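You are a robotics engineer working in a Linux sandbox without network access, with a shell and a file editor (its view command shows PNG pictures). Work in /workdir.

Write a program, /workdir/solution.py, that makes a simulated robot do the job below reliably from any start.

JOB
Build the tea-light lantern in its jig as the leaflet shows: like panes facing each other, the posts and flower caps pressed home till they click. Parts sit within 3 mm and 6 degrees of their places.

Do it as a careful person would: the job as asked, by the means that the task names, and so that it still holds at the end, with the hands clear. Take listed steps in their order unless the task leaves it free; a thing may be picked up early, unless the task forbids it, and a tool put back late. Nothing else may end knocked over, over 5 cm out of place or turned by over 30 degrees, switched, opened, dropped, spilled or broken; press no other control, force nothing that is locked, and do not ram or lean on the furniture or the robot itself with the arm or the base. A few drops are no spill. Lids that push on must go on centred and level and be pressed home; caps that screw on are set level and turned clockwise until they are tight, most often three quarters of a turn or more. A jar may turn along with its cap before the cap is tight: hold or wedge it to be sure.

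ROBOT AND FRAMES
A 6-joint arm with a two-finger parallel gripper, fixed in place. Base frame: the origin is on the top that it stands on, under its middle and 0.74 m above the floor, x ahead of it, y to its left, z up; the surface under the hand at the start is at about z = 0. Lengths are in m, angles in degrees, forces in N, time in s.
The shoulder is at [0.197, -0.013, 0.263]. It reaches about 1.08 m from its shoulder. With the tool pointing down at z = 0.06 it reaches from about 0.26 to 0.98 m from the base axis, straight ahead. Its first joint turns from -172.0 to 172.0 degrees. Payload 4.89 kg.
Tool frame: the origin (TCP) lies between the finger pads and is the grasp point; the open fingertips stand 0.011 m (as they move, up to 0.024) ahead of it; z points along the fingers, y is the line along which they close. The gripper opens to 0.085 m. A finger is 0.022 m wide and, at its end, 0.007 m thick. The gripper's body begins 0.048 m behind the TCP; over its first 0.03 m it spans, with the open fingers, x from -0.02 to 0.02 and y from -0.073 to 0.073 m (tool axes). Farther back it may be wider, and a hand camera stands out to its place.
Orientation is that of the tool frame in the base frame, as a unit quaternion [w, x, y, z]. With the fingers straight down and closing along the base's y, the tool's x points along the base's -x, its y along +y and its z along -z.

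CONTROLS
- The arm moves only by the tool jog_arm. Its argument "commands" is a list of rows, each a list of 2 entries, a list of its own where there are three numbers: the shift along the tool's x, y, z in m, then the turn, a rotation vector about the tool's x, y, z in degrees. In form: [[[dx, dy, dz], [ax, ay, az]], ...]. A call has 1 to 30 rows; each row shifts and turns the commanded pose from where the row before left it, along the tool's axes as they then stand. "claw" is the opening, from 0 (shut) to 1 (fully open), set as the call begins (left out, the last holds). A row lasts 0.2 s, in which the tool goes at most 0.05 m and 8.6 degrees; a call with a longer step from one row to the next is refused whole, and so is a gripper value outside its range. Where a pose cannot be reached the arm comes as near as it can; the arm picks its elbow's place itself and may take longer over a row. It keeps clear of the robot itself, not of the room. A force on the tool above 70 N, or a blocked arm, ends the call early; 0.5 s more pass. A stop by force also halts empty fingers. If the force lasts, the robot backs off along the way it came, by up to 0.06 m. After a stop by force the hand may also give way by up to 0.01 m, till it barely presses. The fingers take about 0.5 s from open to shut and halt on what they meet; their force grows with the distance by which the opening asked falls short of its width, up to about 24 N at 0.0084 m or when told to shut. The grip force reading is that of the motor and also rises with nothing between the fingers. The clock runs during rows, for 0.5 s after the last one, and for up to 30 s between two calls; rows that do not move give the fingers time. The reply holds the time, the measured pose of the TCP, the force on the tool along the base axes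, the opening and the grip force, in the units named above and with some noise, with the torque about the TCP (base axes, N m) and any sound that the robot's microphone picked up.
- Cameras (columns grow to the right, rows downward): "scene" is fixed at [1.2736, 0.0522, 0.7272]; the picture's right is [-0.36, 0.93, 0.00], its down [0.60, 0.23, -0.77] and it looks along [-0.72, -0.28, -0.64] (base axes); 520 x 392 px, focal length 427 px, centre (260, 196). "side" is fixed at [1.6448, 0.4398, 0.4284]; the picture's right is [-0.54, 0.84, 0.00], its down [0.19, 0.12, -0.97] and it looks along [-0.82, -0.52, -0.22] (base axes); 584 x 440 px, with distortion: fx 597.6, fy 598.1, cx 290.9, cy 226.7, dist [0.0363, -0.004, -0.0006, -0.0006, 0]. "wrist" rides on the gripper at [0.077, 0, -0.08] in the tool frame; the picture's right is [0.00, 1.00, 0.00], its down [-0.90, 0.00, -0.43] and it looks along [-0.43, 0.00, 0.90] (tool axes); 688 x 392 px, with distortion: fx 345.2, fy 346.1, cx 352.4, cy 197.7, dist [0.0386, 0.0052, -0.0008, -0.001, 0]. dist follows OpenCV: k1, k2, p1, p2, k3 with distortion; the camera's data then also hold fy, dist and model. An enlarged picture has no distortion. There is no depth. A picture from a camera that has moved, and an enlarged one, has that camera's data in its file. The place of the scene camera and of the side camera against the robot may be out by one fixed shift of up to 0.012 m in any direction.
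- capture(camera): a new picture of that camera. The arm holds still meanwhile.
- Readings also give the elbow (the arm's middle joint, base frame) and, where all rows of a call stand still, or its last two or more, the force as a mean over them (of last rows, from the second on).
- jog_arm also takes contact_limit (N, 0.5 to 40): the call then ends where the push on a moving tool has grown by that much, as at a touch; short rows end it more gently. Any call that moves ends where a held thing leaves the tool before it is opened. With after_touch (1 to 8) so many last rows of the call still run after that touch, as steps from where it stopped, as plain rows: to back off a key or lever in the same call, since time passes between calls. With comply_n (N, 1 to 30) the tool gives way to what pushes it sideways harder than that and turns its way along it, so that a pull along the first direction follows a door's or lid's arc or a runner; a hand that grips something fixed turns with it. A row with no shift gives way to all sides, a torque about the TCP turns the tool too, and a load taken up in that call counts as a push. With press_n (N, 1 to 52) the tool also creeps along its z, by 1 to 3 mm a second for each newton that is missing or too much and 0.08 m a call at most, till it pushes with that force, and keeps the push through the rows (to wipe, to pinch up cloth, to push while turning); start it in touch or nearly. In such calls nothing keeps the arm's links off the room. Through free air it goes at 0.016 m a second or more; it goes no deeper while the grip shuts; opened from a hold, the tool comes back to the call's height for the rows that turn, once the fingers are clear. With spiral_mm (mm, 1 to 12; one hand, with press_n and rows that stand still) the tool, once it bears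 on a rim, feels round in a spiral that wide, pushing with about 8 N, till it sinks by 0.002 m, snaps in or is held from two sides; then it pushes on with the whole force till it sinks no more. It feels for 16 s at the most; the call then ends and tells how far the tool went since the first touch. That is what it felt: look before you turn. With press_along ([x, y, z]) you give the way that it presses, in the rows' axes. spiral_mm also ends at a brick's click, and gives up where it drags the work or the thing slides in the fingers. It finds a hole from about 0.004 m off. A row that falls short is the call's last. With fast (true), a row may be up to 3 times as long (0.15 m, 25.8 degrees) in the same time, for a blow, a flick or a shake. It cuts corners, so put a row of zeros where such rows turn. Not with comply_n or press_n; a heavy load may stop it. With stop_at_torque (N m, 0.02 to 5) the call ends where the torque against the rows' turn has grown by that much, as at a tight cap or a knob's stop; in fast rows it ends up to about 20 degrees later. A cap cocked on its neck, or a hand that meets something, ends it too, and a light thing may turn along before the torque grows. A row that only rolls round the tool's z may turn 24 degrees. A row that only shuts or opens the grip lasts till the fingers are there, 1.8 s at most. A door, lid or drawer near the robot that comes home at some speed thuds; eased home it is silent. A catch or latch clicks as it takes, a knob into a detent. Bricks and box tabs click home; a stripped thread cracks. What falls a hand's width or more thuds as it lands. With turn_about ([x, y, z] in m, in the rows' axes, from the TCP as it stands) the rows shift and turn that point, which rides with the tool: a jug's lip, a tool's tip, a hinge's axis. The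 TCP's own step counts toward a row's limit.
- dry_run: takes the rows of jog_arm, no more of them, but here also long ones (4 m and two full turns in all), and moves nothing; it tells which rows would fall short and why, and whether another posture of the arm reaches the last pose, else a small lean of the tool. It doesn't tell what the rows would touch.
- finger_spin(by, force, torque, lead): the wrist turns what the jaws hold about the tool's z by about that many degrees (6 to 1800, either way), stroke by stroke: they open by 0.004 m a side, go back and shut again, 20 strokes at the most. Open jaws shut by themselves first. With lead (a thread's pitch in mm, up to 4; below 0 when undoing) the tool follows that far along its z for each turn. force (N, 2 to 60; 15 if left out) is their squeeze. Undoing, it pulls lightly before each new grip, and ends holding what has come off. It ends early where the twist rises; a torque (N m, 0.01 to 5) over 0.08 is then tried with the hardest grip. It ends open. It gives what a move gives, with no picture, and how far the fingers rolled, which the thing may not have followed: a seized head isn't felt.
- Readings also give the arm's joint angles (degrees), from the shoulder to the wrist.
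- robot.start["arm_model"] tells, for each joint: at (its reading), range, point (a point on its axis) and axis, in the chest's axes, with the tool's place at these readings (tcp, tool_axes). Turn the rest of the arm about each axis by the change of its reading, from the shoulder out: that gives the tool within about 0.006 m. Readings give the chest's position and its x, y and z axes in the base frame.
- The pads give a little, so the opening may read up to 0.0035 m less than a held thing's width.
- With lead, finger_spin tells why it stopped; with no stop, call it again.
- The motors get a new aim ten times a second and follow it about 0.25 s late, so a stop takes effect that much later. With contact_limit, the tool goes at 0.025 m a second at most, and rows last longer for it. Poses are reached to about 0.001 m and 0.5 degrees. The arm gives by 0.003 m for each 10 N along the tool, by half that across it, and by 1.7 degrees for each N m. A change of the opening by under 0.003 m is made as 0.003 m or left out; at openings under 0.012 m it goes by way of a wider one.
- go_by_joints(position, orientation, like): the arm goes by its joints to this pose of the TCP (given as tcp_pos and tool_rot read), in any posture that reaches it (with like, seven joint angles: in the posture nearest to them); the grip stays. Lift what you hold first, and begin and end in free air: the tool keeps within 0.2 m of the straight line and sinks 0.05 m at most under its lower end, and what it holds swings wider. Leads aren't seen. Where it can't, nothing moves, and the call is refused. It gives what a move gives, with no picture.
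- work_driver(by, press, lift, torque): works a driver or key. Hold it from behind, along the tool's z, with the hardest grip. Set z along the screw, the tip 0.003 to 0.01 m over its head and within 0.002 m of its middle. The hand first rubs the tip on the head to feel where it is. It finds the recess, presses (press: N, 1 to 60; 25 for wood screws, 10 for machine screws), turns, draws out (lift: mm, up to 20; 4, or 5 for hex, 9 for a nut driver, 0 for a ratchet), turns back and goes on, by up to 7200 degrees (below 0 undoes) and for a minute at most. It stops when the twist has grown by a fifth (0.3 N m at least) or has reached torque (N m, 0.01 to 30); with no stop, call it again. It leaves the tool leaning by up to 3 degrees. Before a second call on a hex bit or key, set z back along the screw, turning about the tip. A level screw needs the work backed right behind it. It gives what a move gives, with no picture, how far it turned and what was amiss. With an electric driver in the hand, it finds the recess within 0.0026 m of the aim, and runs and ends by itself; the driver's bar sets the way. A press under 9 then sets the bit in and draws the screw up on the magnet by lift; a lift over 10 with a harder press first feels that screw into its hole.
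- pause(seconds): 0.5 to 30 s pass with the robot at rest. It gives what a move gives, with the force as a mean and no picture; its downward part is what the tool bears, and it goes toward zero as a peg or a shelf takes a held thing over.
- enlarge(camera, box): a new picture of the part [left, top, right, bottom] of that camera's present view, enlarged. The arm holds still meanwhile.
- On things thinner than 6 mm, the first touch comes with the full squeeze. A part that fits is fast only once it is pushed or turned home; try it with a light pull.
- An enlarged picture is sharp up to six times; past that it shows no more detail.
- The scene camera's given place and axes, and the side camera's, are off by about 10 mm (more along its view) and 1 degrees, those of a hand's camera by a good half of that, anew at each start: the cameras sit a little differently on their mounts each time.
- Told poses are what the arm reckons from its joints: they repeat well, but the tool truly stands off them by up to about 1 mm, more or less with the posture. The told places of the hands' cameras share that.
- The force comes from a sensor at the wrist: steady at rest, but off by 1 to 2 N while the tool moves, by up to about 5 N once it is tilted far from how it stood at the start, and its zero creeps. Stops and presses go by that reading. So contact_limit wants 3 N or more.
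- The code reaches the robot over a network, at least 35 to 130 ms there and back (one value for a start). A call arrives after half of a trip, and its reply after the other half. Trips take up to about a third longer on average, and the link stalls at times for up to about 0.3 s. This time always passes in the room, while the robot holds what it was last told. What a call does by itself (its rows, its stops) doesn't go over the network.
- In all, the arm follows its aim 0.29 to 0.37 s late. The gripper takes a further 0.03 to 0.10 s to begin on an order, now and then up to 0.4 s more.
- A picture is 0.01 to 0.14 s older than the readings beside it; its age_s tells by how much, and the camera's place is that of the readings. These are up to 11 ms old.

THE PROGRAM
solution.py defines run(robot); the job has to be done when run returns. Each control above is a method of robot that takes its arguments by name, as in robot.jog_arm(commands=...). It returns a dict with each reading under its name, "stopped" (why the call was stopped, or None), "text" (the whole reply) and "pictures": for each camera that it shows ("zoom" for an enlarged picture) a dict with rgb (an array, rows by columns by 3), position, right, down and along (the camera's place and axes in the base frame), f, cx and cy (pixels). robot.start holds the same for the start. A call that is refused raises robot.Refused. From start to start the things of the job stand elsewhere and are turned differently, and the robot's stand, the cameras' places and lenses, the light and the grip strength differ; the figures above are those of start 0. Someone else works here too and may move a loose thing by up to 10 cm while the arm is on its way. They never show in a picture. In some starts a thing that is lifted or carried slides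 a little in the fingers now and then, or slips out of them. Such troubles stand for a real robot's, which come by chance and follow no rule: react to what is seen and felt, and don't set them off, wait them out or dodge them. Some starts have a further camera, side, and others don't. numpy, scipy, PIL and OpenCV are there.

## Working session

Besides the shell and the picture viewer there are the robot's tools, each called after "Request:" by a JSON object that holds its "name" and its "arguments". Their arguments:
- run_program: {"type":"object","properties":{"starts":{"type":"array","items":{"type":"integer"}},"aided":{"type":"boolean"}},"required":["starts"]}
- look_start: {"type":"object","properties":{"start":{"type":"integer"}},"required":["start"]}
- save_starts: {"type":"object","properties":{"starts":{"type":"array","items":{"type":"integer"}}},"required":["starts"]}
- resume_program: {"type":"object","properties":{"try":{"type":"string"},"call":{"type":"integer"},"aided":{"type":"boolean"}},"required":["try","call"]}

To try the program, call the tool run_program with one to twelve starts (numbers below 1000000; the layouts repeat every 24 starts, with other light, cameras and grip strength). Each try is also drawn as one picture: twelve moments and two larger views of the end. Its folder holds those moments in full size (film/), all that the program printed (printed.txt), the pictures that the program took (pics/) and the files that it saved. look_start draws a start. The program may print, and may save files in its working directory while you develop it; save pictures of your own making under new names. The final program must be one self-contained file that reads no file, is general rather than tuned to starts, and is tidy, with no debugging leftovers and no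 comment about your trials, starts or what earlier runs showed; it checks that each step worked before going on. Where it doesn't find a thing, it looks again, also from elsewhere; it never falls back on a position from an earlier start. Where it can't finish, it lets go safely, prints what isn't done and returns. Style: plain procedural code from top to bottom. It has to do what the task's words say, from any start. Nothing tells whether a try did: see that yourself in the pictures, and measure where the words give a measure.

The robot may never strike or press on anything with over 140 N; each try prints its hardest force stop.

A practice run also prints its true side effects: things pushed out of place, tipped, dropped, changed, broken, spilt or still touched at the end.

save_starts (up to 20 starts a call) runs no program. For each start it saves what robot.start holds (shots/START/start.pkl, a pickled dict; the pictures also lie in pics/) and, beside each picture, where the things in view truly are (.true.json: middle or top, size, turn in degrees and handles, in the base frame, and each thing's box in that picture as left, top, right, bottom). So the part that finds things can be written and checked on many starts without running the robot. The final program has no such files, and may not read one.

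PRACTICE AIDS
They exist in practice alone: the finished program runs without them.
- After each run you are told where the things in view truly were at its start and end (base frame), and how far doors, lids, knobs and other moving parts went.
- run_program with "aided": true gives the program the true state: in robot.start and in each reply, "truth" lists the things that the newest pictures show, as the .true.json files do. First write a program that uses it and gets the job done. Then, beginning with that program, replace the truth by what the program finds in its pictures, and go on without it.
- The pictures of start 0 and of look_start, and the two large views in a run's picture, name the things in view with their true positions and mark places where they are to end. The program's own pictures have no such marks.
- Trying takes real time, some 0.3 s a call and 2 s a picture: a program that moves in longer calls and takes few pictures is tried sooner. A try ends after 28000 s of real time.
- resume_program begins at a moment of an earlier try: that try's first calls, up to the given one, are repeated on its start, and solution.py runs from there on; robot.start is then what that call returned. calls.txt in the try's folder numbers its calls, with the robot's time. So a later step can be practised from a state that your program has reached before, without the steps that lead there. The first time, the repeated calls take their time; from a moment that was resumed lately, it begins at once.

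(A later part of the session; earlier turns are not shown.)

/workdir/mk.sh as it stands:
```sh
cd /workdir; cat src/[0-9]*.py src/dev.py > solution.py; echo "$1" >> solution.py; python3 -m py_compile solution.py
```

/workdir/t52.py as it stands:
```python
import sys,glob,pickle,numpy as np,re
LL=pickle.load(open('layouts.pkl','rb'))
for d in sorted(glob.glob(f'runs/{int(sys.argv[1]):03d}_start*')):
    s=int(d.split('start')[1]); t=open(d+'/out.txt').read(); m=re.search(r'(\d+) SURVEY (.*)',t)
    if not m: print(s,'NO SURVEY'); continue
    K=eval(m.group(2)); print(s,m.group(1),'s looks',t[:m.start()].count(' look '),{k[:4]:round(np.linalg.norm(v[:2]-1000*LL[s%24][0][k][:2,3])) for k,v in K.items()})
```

Request:
{"name": "run_program", "arguments": {"starts": [1007,1046,1067,1093,1049,1023,1026,1017,1014,1111], "aided": true}}

```text
start 1007: the program ran to its end; ended at 59 s after 34 calls; force stops 0; side effects: none; picture: runs/057_start1007/film.png
truly, at the start (base frame, m): brass cup middle [0.389, 0.247, 0.006], turned 153.0 degrees; pink tea light middle [0.548, 0.31, 0.008], turned -149.0 degrees; orange pane middle [0.526, -0.04, 0.054], turned -159.0 degrees; blue pane middle [0.419, -0.082, 0.054], turned -159.0 degrees; orange pane middle [0.44, -0.135, 0.054], turned -159.0 degrees; blue pane middle [0.547, -0.093, 0.054], turned -159.0 degrees; roof frame middle [0.811, 0.291, 0.011], turned -125.0 degrees; corner post middle [0.384, 0.086, 0.068], turned -119.0 degrees; corner post middle [0.357, 0.038, 0.068], turned -119.0 degrees; corner post middle [0.331, -0.01, 0.068], turned -119.0 degrees; corner post middle [0.304, -0.058, 0.068], turned -119.0 degrees; flower cap middle [0.814, 0.608, 0.026], turned -171.0 degrees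; flower cap middle [0.822, 0.556, 0.026], turned -121.0 degrees; flower cap middle [0.83, 0.505, 0.026], turned -71.0 degrees; flower cap middle [0.838, 0.454, 0.026], turned -21.0 degrees; lantern foot middle [0.59, 0.187, 0.02], turned -135.0 degrees
truly, at the end (base frame, m): brass cup middle [0.389, 0.247, 0.006], turned 153.0 degrees; pink tea light middle [0.548, 0.31, 0.008], turned -149.0 degrees; orange pane middle [0.526, -0.04, 0.054], turned -159.0 degrees; blue pane middle [0.419, -0.082, 0.054], turned -159.0 degrees; orange pane middle [0.44, -0.135, 0.054], turned -159.0 degrees; blue pane middle [0.547, -0.093, 0.054], turned -159.0 degrees; roof frame middle [0.811, 0.291, 0.011], turned -125.0 degrees; corner post middle [0.384, 0.086, 0.068], turned -119.0 degrees; corner post middle [0.357, 0.038, 0.068], turned -119.0 degrees; corner post middle [0.331, -0.01, 0.068], turned -119.0 degrees; corner post middle [0.304, -0.058, 0.068], turned -119.0 degrees; flower cap middle [0.814, 0.608, 0.026], turned -171.0 degrees; flower cap middle [0.822, 0.556, 0.026], turned -121.0 degrees; flower cap middle [0.83, 0.505, 0.026], turned -71.0 degrees; flower cap middle [0.838, 0.454, 0.026], turned -21.0 degrees; post stand middle [0.344, 0.014, 0.01], turned -119.0 degrees
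The lantern is built.

start 1046: the program ran to its end; ended at 66 s after 38 calls; force stops 0; side effects: none; picture: runs/057_start1046/film.png
truly, at the start (base frame, m): brass cup middle [0.111, -0.45, 0.006], turned -131.0 degrees; pink tea light middle [0.166, -0.62, 0.008], turned 136.0 degrees; orange pane middle [0.287, -0.801, 0.054], turned -91.0 degrees; blue pane middle [0.286, -0.916, 0.054], turned -91.0 degrees; orange pane middle [0.343, -0.917, 0.054], turned -91.0 degrees; blue pane middle [0.344, -0.802, 0.054], turned -91.0 degrees; roof frame middle [0.394, -0.322, 0.011], turned 4.0 degrees; corner post middle [0.175, -0.766, 0.068], turned -89.0 degrees; corner post middle [0.176, -0.821, 0.068], turned -89.0 degrees; corner post middle [0.177, -0.876, 0.068], turned -89.0 degrees; corner post middle [0.178, -0.931, 0.068], turned -89.0 degrees; flower cap middle [0.265, -0.159, 0.026], turned -72.0 degrees; flower cap middle [0.314, -0.143, 0.026], turned -22.0 degrees; flower cap middle [0.363, -0.126, 0.026], turned 28.0 degrees; flower cap middle [0.413, -0.11, 0.026], turned 78.0 degrees; lantern foot middle [0.285, -0.55, 0.02], turned -90.0 degrees
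truly, at the end (base frame, m): brass cup middle [0.111, -0.45, 0.006], turned -131.0 degrees; pink tea light middle [0.166, -0.62, 0.008], turned 136.0 degrees; orange pane middle [0.287, -0.801, 0.054], turned -91.0 degrees; blue pane middle [0.286, -0.916, 0.054], turned -91.0 degrees; orange pane middle [0.343, -0.917, 0.054], turned -91.0 degrees; blue pane middle [0.344, -0.802, 0.054], turned -91.0 degrees; roof frame middle [0.394, -0.322, 0.011], turned 4.0 degrees; corner post middle [0.175, -0.766, 0.068], turned -89.0 degrees; corner post middle [0.176, -0.821, 0.068], turned -89.0 degrees; corner post middle [0.177, -0.876, 0.068], turned -89.0 degrees; corner post middle [0.178, -0.931, 0.068], turned -89.0 degrees; flower cap middle [0.265, -0.159, 0.026], turned -72.0 degrees; flower cap middle [0.314, -0.143, 0.026], turned -22.0 degrees; flower cap middle [0.363, -0.126, 0.026], turned 28.0 degrees; flower cap middle [0.413, -0.11, 0.026], turned 78.0 degrees; lantern foot middle [0.285, -0.55, 0.02], turned -90.0 degrees
The lantern is built.

start 1067: the program ran to its end; ended at 59 s after 37 calls; force stops 0; side effects: none; picture: runs/057_start1067/film.png
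truly, at the start (base frame, m): brass cup middle [0.539, -0.423, 0.006], turned 175.0 degrees; pink tea light middle [0.712, -0.452, 0.008], turned -11.0 degrees; orange pane middle [0.337, -0.371, 0.054], turned 176.0 degrees; blue pane middle [0.222, -0.363, 0.054], turned 176.0 degrees; orange pane middle [0.218, -0.42, 0.054], turned 176.0 degrees; blue pane middle [0.333, -0.427, 0.054], turned 176.0 degrees; roof frame middle [0.677, -0.323, 0.011], turned 83.0 degrees; corner post middle [0.366, -0.232, 0.068], turned 151.0 degrees; corner post middle [0.318, -0.205, 0.068], turned 151.0 degrees; corner post middle [0.27, -0.178, 0.068], turned 151.0 degrees; corner post middle [0.222, -0.151, 0.068], turned 151.0 degrees; flower cap middle [0.882, -0.163, 0.026], turned -143.0 degrees; flower cap middle [0.913, -0.204, 0.026], turned -93.0 degrees; flower cap middle [0.945, -0.246, 0.026], turned -43.0 degrees; flower cap middle [0.976, -0.288, 0.026], turned 7.0 degrees; pane stand middle [0.277, -0.395, 0.013], turned 176.0 degrees
truly, at the end (base frame, m): brass cup middle [0.539, -0.423, 0.006], turned 175.0 degrees; pink tea light middle [0.712, -0.452, 0.008], turned -11.0 degrees; orange pane middle [0.337, -0.371, 0.054], turned 176.0 degrees; blue pane middle [0.222, -0.363, 0.054], turned 176.0 degrees; orange pane middle [0.218, -0.42, 0.054], turned 176.0 degrees; blue pane middle [0.333, -0.427, 0.054], turned 176.0 degrees; roof frame middle [0.677, -0.323, 0.011], turned 83.0 degrees; corner post middle [0.366, -0.232, 0.068], turned 151.0 degrees; corner post middle [0.318, -0.205, 0.068], turned 151.0 degrees; corner post middle [0.27, -0.178, 0.068], turned 151.0 degrees; corner post middle [0.222, -0.151, 0.068], turned 151.0 degrees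; flower cap middle [0.882, -0.163, 0.026], turned -143.0 degrees; flower cap middle [0.913, -0.204, 0.026], turned -93.0 degrees; flower cap middle [0.945, -0.246, 0.026], turned -43.0 degrees; flower cap middle [0.976, -0.288, 0.026], turned 7.0 degrees; pane stand middle [0.277, -0.395, 0.013], turned 176.0 degrees
The lantern is built.

start 1093: the program ran to its end; ended at 58 s after 34 calls; force stops 0; side effects: none; picture: runs/057_start1093/film.png
truly, at the start (base frame, m): brass cup middle [0.58, 0.385, 0.006], turned -74.0 degrees; pink tea light middle [0.637, 0.497, 0.008], turned 129.0 degrees; orange pane middle [0.466, 0.068, 0.054], turned -150.0 degrees; blue pane middle [0.366, 0.01, 0.054], turned -150.0 degrees; orange pane middle [0.395, -0.039, 0.054], turned -150.0 degrees; blue pane middle [0.494, 0.019, 0.054], turned -150.0 degrees; roof frame middle [0.78, 0.264, 0.011], turned 70.0 degrees; corner post middle [0.384, 0.192, 0.068], turned -131.0 degrees; corner post middle [0.347, 0.15, 0.068], turned -131.0 degrees; corner post middle [0.311, 0.108, 0.068], turned -131.0 degrees; corner post middle [0.275, 0.067, 0.068], turned -131.0 degrees; flower cap middle [0.775, 0.5, 0.026], turned -102.0 degrees; flower cap middle [0.826, 0.489, 0.026], turned -52.0 degrees; flower cap middle [0.877, 0.479, 0.026], turned -2.0 degrees; flower cap middle [0.928, 0.468, 0.026], turned 48.0 degrees; lantern foot middle [0.555, 0.223, 0.02], turned -135.0 degrees
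truly, at the end (base frame, m): brass cup middle [0.58, 0.385, 0.006], turned -74.0 degrees; pink tea light middle [0.637, 0.497, 0.008], turned 129.0 degrees; orange pane middle [0.466, 0.068, 0.054], turned -150.0 degrees; blue pane middle [0.366, 0.01, 0.054], turned -150.0 degrees; orange pane middle [0.395, -0.039, 0.054], turned -150.0 degrees; blue pane middle [0.494, 0.019, 0.054], turned -150.0 degrees; roof frame middle [0.78, 0.264, 0.011], turned 70.0 degrees; corner post middle [0.384, 0.192, 0.068], turned -131.0 degrees; corner post middle [0.347, 0.15, 0.068], turned -131.0 degrees; corner post middle [0.311, 0.108, 0.068], turned -131.0 degrees; corner post middle [0.275, 0.067, 0.068], turned -131.0 degrees; flower cap middle [0.775, 0.5, 0.026], turned -102.0 degrees; flower cap middle [0.826, 0.489, 0.026], turned -52.0 degrees; flower cap middle [0.877, 0.479, 0.026], turned -2.0 degrees; flower cap middle [0.928, 0.468, 0.026], turned 48.0 degrees
The lantern is built.

start 1049: the program ran to its end; ended at 55 s after 34 calls; force stops 0; side effects: none; picture: runs/057_start1049/film.png
truly, at the start (base frame, m): brass cup middle [0.468, 0.32, 0.006], turned 84.0 degrees; pink tea light middle [0.669, 0.044, 0.008], turned -179.0 degrees; orange pane middle [0.543, 0.003, 0.054], turned -139.0 degrees; blue pane middle [0.456, -0.072, 0.054], turned -139.0 degrees; orange pane middle [0.494, -0.116, 0.054], turned -139.0 degrees; blue pane middle [0.581, -0.04, 0.054], turned -139.0 degrees; roof frame middle [0.789, 0.262, 0.011], turned -53.0 degrees; corner post middle [0.462, 0.071, 0.068], turned -128.0 degrees; corner post middle [0.428, 0.027, 0.068], turned -128.0 degrees; corner post middle [0.394, -0.016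, 0.068], turned -128.0 degrees; corner post middle [0.36, -0.059, 0.068], turned -128.0 degrees; flower cap middle [0.804, 0.491, 0.026], turned -148.0 degrees; flower cap middle [0.832, 0.447, 0.026], turned -98.0 degrees; flower cap middle [0.859, 0.403, 0.026], turned -48.0 degrees; flower cap middle [0.886, 0.359, 0.026], turned 2.0 degrees; pane stand middle [0.518, -0.056, 0.013], turned -139.0 degrees
truly, at the end (base frame, m): brass cup middle [0.468, 0.32, 0.006], turned 84.0 degrees; pink tea light middle [0.669, 0.044, 0.008], turned -179.0 degrees; orange pane middle [0.543, 0.003, 0.054], turned -139.0 degrees; blue pane middle [0.456, -0.072, 0.054], turned -139.0 degrees; orange pane middle [0.494, -0.116, 0.054], turned -139.0 degrees; blue pane middle [0.581, -0.04, 0.054], turned -139.0 degrees; roof frame middle [0.789, 0.262, 0.011], turned -53.0 degrees; corner post middle [0.462, 0.071, 0.068], turned -128.0 degrees; corner post middle [0.428, 0.027, 0.068], turned -128.0 degrees; corner post middle [0.394, -0.016, 0.068], turned -128.0 degrees; corner post middle [0.36, -0.059, 0.068], turned -128.0 degrees; flower cap middle [0.804, 0.491, 0.026], turned -148.0 degrees; flower cap middle [0.832, 0.447, 0.026], turned -98.0 degrees; flower cap middle [0.859, 0.403, 0.026], turned -48.0 degrees; flower cap middle [0.886, 0.359, 0.026], turned 2.0 degrees
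The lantern is built.

start 1023: the program ran to its end; ended at 50 s after 29 calls; force stops 0; side effects: none; picture: runs/057_start1023/film.png
truly, at the start (base frame, m): brass cup middle [0.722, -0.217, 0.006], turned 25.0 degrees; pink tea light middle [0.476, -0.148, 0.008], turned -67.0 degrees; orange pane middle [0.307, -0.409, 0.054], turned 171.0 degrees; blue pane middle [0.194, -0.392, 0.054], turned 171.0 degrees; orange pane middle [0.185, -0.448, 0.054], turned 171.0 degrees; blue pane middle [0.299, -0.465, 0.054], turned 171.0 degrees; roof frame middle [0.718, -0.341, 0.011], turned 171.0 degrees; corner post middle [0.313, -0.182, 0.068], turned -160.0 degrees; corner post middle [0.261, -0.201, 0.068], turned -160.0 degrees; corner post middle [0.21, -0.22, 0.068], turned -160.0 degrees; corner post middle [0.158, -0.24, 0.068], turned -160.0 degrees; flower cap middle [0.935, -0.195, 0.026], turned -178.0 degrees; flower cap middle [0.937, -0.247, 0.026], turned -128.0 degrees; flower cap middle [0.939, -0.299, 0.026], turned -78.0 degrees; flower cap middle [0.94, -0.351, 0.026], turned -28.0 degrees; lantern foot middle [0.55, -0.285, 0.02], turned 180.0 degrees
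truly, at the end (base frame, m): brass cup middle [0.722, -0.217, 0.006], turned 25.0 degrees; pink tea light middle [0.476, -0.148, 0.008], turned -67.0 degrees; orange pane middle [0.307, -0.409, 0.054], turned 171.0 degrees; blue pane middle [0.194, -0.392, 0.054], turned 171.0 degrees; orange pane middle [0.185, -0.448, 0.054], turned 171.0 degrees; blue pane middle [0.299, -0.465, 0.054], turned 171.0 degrees; roof frame middle [0.718, -0.341, 0.011], turned 171.0 degrees; corner post middle [0.313, -0.182, 0.068], turned -160.0 degrees; corner post middle [0.261, -0.201, 0.068], turned -160.0 degrees; corner post middle [0.21, -0.22, 0.068], turned -160.0 degrees; corner post middle [0.158, -0.24, 0.068], turned -160.0 degrees; flower cap middle [0.935, -0.195, 0.026], turned -178.0 degrees; flower cap middle [0.937, -0.247, 0.026], turned -128.0 degrees; flower cap middle [0.939, -0.299, 0.026], turned -78.0 degrees; flower cap middle [0.94, -0.351, 0.026], turned -28.0 degrees; lantern foot middle [0.55, -0.285, 0.02], turned 180.0 degrees
The lantern is built.

start 1026: the program ran to its end; ended at 45 s after 29 calls; force stops 0; side effects: none; picture: runs/057_start1026/film.png
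truly, at the start (base frame, m): brass cup middle [0.418, -0.444, 0.006], turned -3.0 degrees; pink tea light middle [0.372, -0.236, 0.008], turned 118.0 degrees; orange pane middle [0.333, -0.771, 0.054], turned -66.0 degrees; blue pane middle [0.379, -0.876, 0.054], turned -66.0 degrees; orange pane middle [0.431, -0.853, 0.054], turned -66.0 degrees; blue pane middle [0.385, -0.748, 0.054], turned -66.0 degrees; roof frame middle [0.307, -0.358, 0.011], turned 2.0 degrees; corner post middle [0.085, -0.722, 0.068], turned -81.0 degrees; corner post middle [0.094, -0.776, 0.068], turned -81.0 degrees; corner post middle [0.103, -0.83, 0.068], turned -81.0 degrees; corner post middle [0.111, -0.885, 0.068], turned -81.0 degrees; flower cap middle [0.25, -0.132, 0.026], turned -98.0 degrees; flower cap middle [0.302, -0.139, 0.026], turned -48.0 degrees; flower cap middle [0.353, -0.146, 0.026], turned 2.0 degrees; flower cap middle [0.405, -0.153, 0.026], turned 52.0 degrees; lantern foot middle [0.285, -0.55, 0.02], turned -90.0 degrees
truly, at the end (base frame, m): brass cup middle [0.418, -0.444, 0.006], turned -3.0 degrees; pink tea light middle [0.372, -0.236, 0.008], turned 118.0 degrees; orange pane middle [0.333, -0.771, 0.054], turned -66.0 degrees; blue pane middle [0.379, -0.876, 0.054], turned -66.0 degrees; orange pane middle [0.431, -0.853, 0.054], turned -66.0 degrees; blue pane middle [0.385, -0.748, 0.054], turned -66.0 degrees; roof frame middle [0.307, -0.358, 0.011], turned 2.0 degrees; corner post middle [0.085, -0.722, 0.068], turned -81.0 degrees; corner post middle [0.094, -0.776, 0.068], turned -81.0 degrees; corner post middle [0.103, -0.83, 0.068], turned -81.0 degrees; corner post middle [0.111, -0.885, 0.068], turned -81.0 degrees;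 flower cap middle [0.25, -0.132, 0.026], turned -98.0 degrees; flower cap middle [0.302, -0.139, 0.026], turned -48.0 degrees; flower cap middle [0.353, -0.146, 0.026], turned 2.0 degrees; flower cap middle [0.405, -0.153, 0.026], turned 52.0 degrees; pane stand middle [0.382, -0.812, 0.013], turned -66.0 degrees
The lantern is built.

start 1017: the program ran to its end; ended at 54 s after 34 calls; force stops 0; side effects: none; picture: runs/057_start1017/film.png
truly, at the start (base frame, m): brass cup middle [0.791, -0.124, 0.006], turned 40.0 degrees; pink tea light middle [0.605, -0.102, 0.008], turned 65.0 degrees; orange pane middle [0.291, -0.339, 0.054], turned -160.0 degrees; blue pane middle [0.182, -0.377, 0.054], turned -160.0 degrees; orange pane middle [0.201, -0.431, 0.054], turned -160.0 degrees; blue pane middle [0.31, -0.392, 0.054], turned -160.0 degrees; roof frame middle [0.758, -0.317, 0.011], turned -58.0 degrees; corner post middle [0.419, -0.071, 0.068], turned -161.0 degrees; corner post middle [0.367, -0.089, 0.068], turned -161.0 degrees; corner post middle [0.315, -0.107, 0.068], turned -161.0 degrees; corner post middle [0.263, -0.125, 0.068], turned -161.0 degrees; flower cap middle [0.932, -0.213, 0.026], turned -178.0 degrees; flower cap middle [0.934, -0.265, 0.026], turned -128.0 degrees; flower cap middle [0.936, -0.317, 0.026], turned -78.0 degrees; flower cap middle [0.937, -0.369, 0.026], turned -28.0 degrees; post stand middle [0.341, -0.098, 0.01], turned -161.0 degrees
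truly, at the end (base frame, m): brass cup middle [0.791, -0.124, 0.006], turned 40.0 degrees; pink tea light middle [0.605, -0.102, 0.008], turned 65.0 degrees; orange pane middle [0.291, -0.339, 0.054], turned -160.0 degrees; blue pane middle [0.182, -0.377, 0.054], turned -160.0 degrees; orange pane middle [0.201, -0.431, 0.054], turned -160.0 degrees; blue pane middle [0.31, -0.392, 0.054], turned -160.0 degrees; roof frame middle [0.758, -0.317, 0.011], turned -58.0 degrees; corner post middle [0.419, -0.071, 0.068], turned -161.0 degrees; corner post middle [0.367, -0.089, 0.068], turned -161.0 degrees; corner post middle [0.315, -0.107, 0.068], turned -161.0 degrees; corner post middle [0.263, -0.125, 0.068], turned -161.0 degrees; flower cap middle [0.932, -0.213, 0.026], turned -178.0 degrees; flower cap middle [0.934, -0.265, 0.026], turned -128.0 degrees; flower cap middle [0.936, -0.317, 0.026], turned -78.0 degrees; flower cap middle [0.937, -0.369, 0.026], turned -28.0 degrees; pane stand middle [0.246, -0.385, 0.013], turned -160.0 degrees
The lantern is built.

start 1014: the program ran to its end; ended at 52 s after 31 calls; force stops 0; side effects: none; picture: runs/057_start1014/film.png
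truly, at the start (base frame, m): brass cup middle [0.408, -0.417, 0.006], turned -55.0 degrees; pink tea light middle [0.271, -0.133, 0.008], turned -59.0 degrees; orange pane middle [0.801, -0.295, 0.054], turned -58.0 degrees; blue pane middle [0.861, -0.393, 0.054], turned -58.0 degrees; orange pane middle [0.91, -0.363, 0.054], turned -58.0 degrees; blue pane middle [0.849, -0.265, 0.054], turned -58.0 degrees; roof frame middle [0.453, -0.137, 0.011], turned -137.0 degrees; corner post middle [0.632, -0.52, 0.068], turned -28.0 degrees; corner post middle [0.68, -0.546, 0.068], turned -28.0 degrees; corner post middle [0.728, -0.572, 0.068], turned -28.0 degrees; corner post middle [0.777, -0.599, 0.068], turned -28.0 degrees; flower cap middle [0.364, 0.054, 0.026], turned -69.0 degrees; flower cap middle [0.412, 0.073, 0.026], turned -19.0 degrees; flower cap middle [0.46, 0.092, 0.026], turned 31.0 degrees; flower cap middle [0.509, 0.111, 0.026], turned 81.0 degrees; lantern foot middle [0.59, -0.258, 0.02], turned -45.0 degrees
truly, at the end (base frame, m): brass cup middle [0.408, -0.417, 0.006], turned -55.0 degrees; pink tea light middle [0.271, -0.133, 0.008], turned -59.0 degrees; orange pane middle [0.801, -0.295, 0.054], turned -58.0 degrees; blue pane middle [0.861, -0.393, 0.054], turned -58.0 degrees; orange pane middle [0.91, -0.363, 0.054], turned -58.0 degrees; blue pane middle [0.849, -0.265, 0.054], turned -58.0 degrees; roof frame middle [0.453, -0.137, 0.011], turned -137.0 degrees; corner post middle [0.632, -0.52, 0.068], turned -28.0 degrees; corner post middle [0.68, -0.546, 0.068], turned -28.0 degrees; corner post middle [0.728, -0.572, 0.068], turned -28.0 degrees; corner post middle [0.777, -0.599, 0.068], turned -28.0 degrees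; flower cap middle [0.364, 0.054, 0.026], turned -69.0 degrees; flower cap middle [0.412, 0.073, 0.026], turned -19.0 degrees; flower cap middle [0.46, 0.092, 0.026], turned 31.0 degrees; flower cap middle [0.509, 0.111, 0.026], turned 81.0 degrees
The lantern is built.

start 1111: the program ran to its end; ended at 65 s after 37 calls; force stops 0; side effects: none; picture: runs/057_start1111/film.png
truly, at the start (base frame, m): brass cup middle [0.472, 0.346, 0.006], turned -17.0 degrees; pink tea light middle [0.565, 0.422, 0.008], turned -103.0 degrees; orange pane middle [0.435, 0.005, 0.054], turned -117.0 degrees; blue pane middle [0.383, -0.098, 0.054], turned -117.0 degrees; orange pane middle [0.433, -0.124, 0.054], turned -117.0 degrees; blue pane middle [0.486, -0.021, 0.054], turned -117.0 degrees; roof frame middle [0.772, 0.324, 0.011], turned 106.0 degrees; corner post middle [0.4, 0.18, 0.068], turned -159.0 degrees; corner post middle [0.349, 0.16, 0.068], turned -159.0 degrees; corner post middle [0.297, 0.14, 0.068], turned -159.0 degrees; corner post middle [0.246, 0.12, 0.068], turned -159.0 degrees; flower cap middle [0.748, 0.584, 0.026], turned -138.0 degrees; flower cap middle [0.782, 0.545, 0.026], turned -88.0 degrees; flower cap middle [0.817, 0.506, 0.026], turned -38.0 degrees; flower cap middle [0.852, 0.468, 0.026], turned 12.0 degrees; leaflet middle [0.743, -0.109, 0.133], turned -144.0 degrees
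truly, at the end (base frame, m): brass cup middle [0.472, 0.346, 0.006], turned -17.0 degrees; pink tea light middle [0.565, 0.422, 0.008], turned -103.0 degrees; orange pane middle [0.435, 0.005, 0.054], turned -117.0 degrees; blue pane middle [0.383, -0.098, 0.054], turned -117.0 degrees; orange pane middle [0.433, -0.124, 0.054], turned -117.0 degrees; blue pane middle [0.486, -0.021, 0.054], turned -117.0 degrees; roof frame middle [0.772, 0.324, 0.011], turned 106.0 degrees; corner post middle [0.4, 0.18, 0.068], turned -159.0 degrees; corner post middle [0.349, 0.16, 0.068], turned -159.0 degrees; corner post middle [0.297, 0.14, 0.068], turned -159.0 degrees; corner post middle [0.246, 0.12, 0.068], turned -159.0 degrees; flower cap middle [0.748, 0.584, 0.026], turned -138.0 degrees; flower cap middle [0.782, 0.545, 0.026], turned -88.0 degrees; flower cap middle [0.817, 0.506, 0.026], turned -38.0 degrees; flower cap middle [0.852, 0.468, 0.026], turned 12.0 degrees
The lantern is built.
```

```bash
cd /workdir && python3 t52.py 51
```

```text
(no output)
```

```bash
cd /workdir && python3 t52.py 57; grep -h " look \|guess" runs/057_start1046/out.txt runs/057_start1067/out.txt | cut -c1-170; bash mk.sh ""
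```

```text
1007 55 s looks 7 {'foot': 5, 'leaf': 4, 'cap': 1, 'roof': 1, 'pane': 1, 'post': 1, 'tea ': 1, 'cup': 0}
1014 48 s looks 6 {'foot': 6, 'leaf': 19, 'roof': 1, 'pane': 1, 'post': 1, 'tea ': 1, 'cup': 1, 'cap': 1}
1017 50 s looks 7 {'foot': 14, 'leaf': 24, 'cap': 3, 'roof': 1, 'post': 1, 'tea ': 1, 'cup': 1, 'pane': 1}
1023 46 s looks 5 {'foot': 5, 'leaf': 7, 'cap': 0, 'roof': 1, 'post': 1, 'tea ': 2, 'cup': 1, 'pane': 2}
1026 42 s looks 5 {'foot': 3, 'leaf': 6, 'cap': 3, 'roof': 0, 'pane': 1, 'post': 0, 'tea ': 0, 'cup': 0}
1046 63 s looks 9 {'foot': 4, 'leaf': 6, 'cap': 4, 'roof': 2, 'pane': 1, 'post': 2, 'tea ': 1, 'cup': 1}
1049 52 s looks 7 {'foot': 4, 'leaf': 7, 'cap': 1, 'roof': 0, 'pane': 1, 'post': 0, 'tea ': 1, 'cup': 1}
1067 56 s looks 8 {'foot': 2, 'leaf': 5, 'cap': 1, 'roof': 1, 'pane': 1, 'post': 1, 'tea ': 1, 'cup': 1}
1093 55 s looks 7 {'foot': 9, 'leaf': 17, 'cap': 1, 'roof': 1, 'pane': 2, 'post': 1, 'tea ': 1, 'cup': 1}
1111 61 s looks 8 {'foot': 9, 'leaf': 15, 'cap': 1, 'roof': 1, 'post': 1, 'tea ': 1, 'cup': 0, 'pane': 1}
    1   guess foot 0.78, leaf 0.79, cap 0.56, roof 0.69, pane 0.88, post 0.72, tea  0.91, cup 0.92
    5   #0 look foot 0.86 d11, tea  0.93 d6, cup 0.95 d9
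   29   #8 look leaf 0.77 d7, post 0.63 d7, tea  0.90 d2
   34   #9 look cap 0.38 d100
   34   guess cap 0.56 d2
   38   #10 look cap 0.44 d302
   45   #11 look cap 0.58 d665
   49   #12 look cap 0.83 d617, roof 0.72 d13
   52   #13 look cap 0.83 d1
   59   #14 look pane 0.80 d3, post 0.73 d8
   63   #15 look cup 0.96 d7
    1   guess foot 0.63, leaf 0.80, cap 0.78, roof 0.76, pane 0.81, post 0.64, tea  0.82, cup 0.81
    5   #0 look foot 0.77 d50, cup 0.96 d52
   29   #8 look leaf 0.86 d49, pane 0.59 d140, tea  0.94 d48, cup 0.96 d4
   34   #9 look cap 0.83 d29, roof 0.86 d44, tea  0.88 d1
   42   #10 look pane 0.43 d114
   42   guess pane 0.81 d4
   44   #11 look pane 0.69 d196
   49   #12 look pane 0.57 d181, post 0.56 d47
   53   #13 look pane 0.69 d197, roof 0.87 d2, post 0.77 d50, tea  0.93 d1, cup 0.97 d2
   56   #14 look pane 0.91 d3, cup 0.95 d2
```

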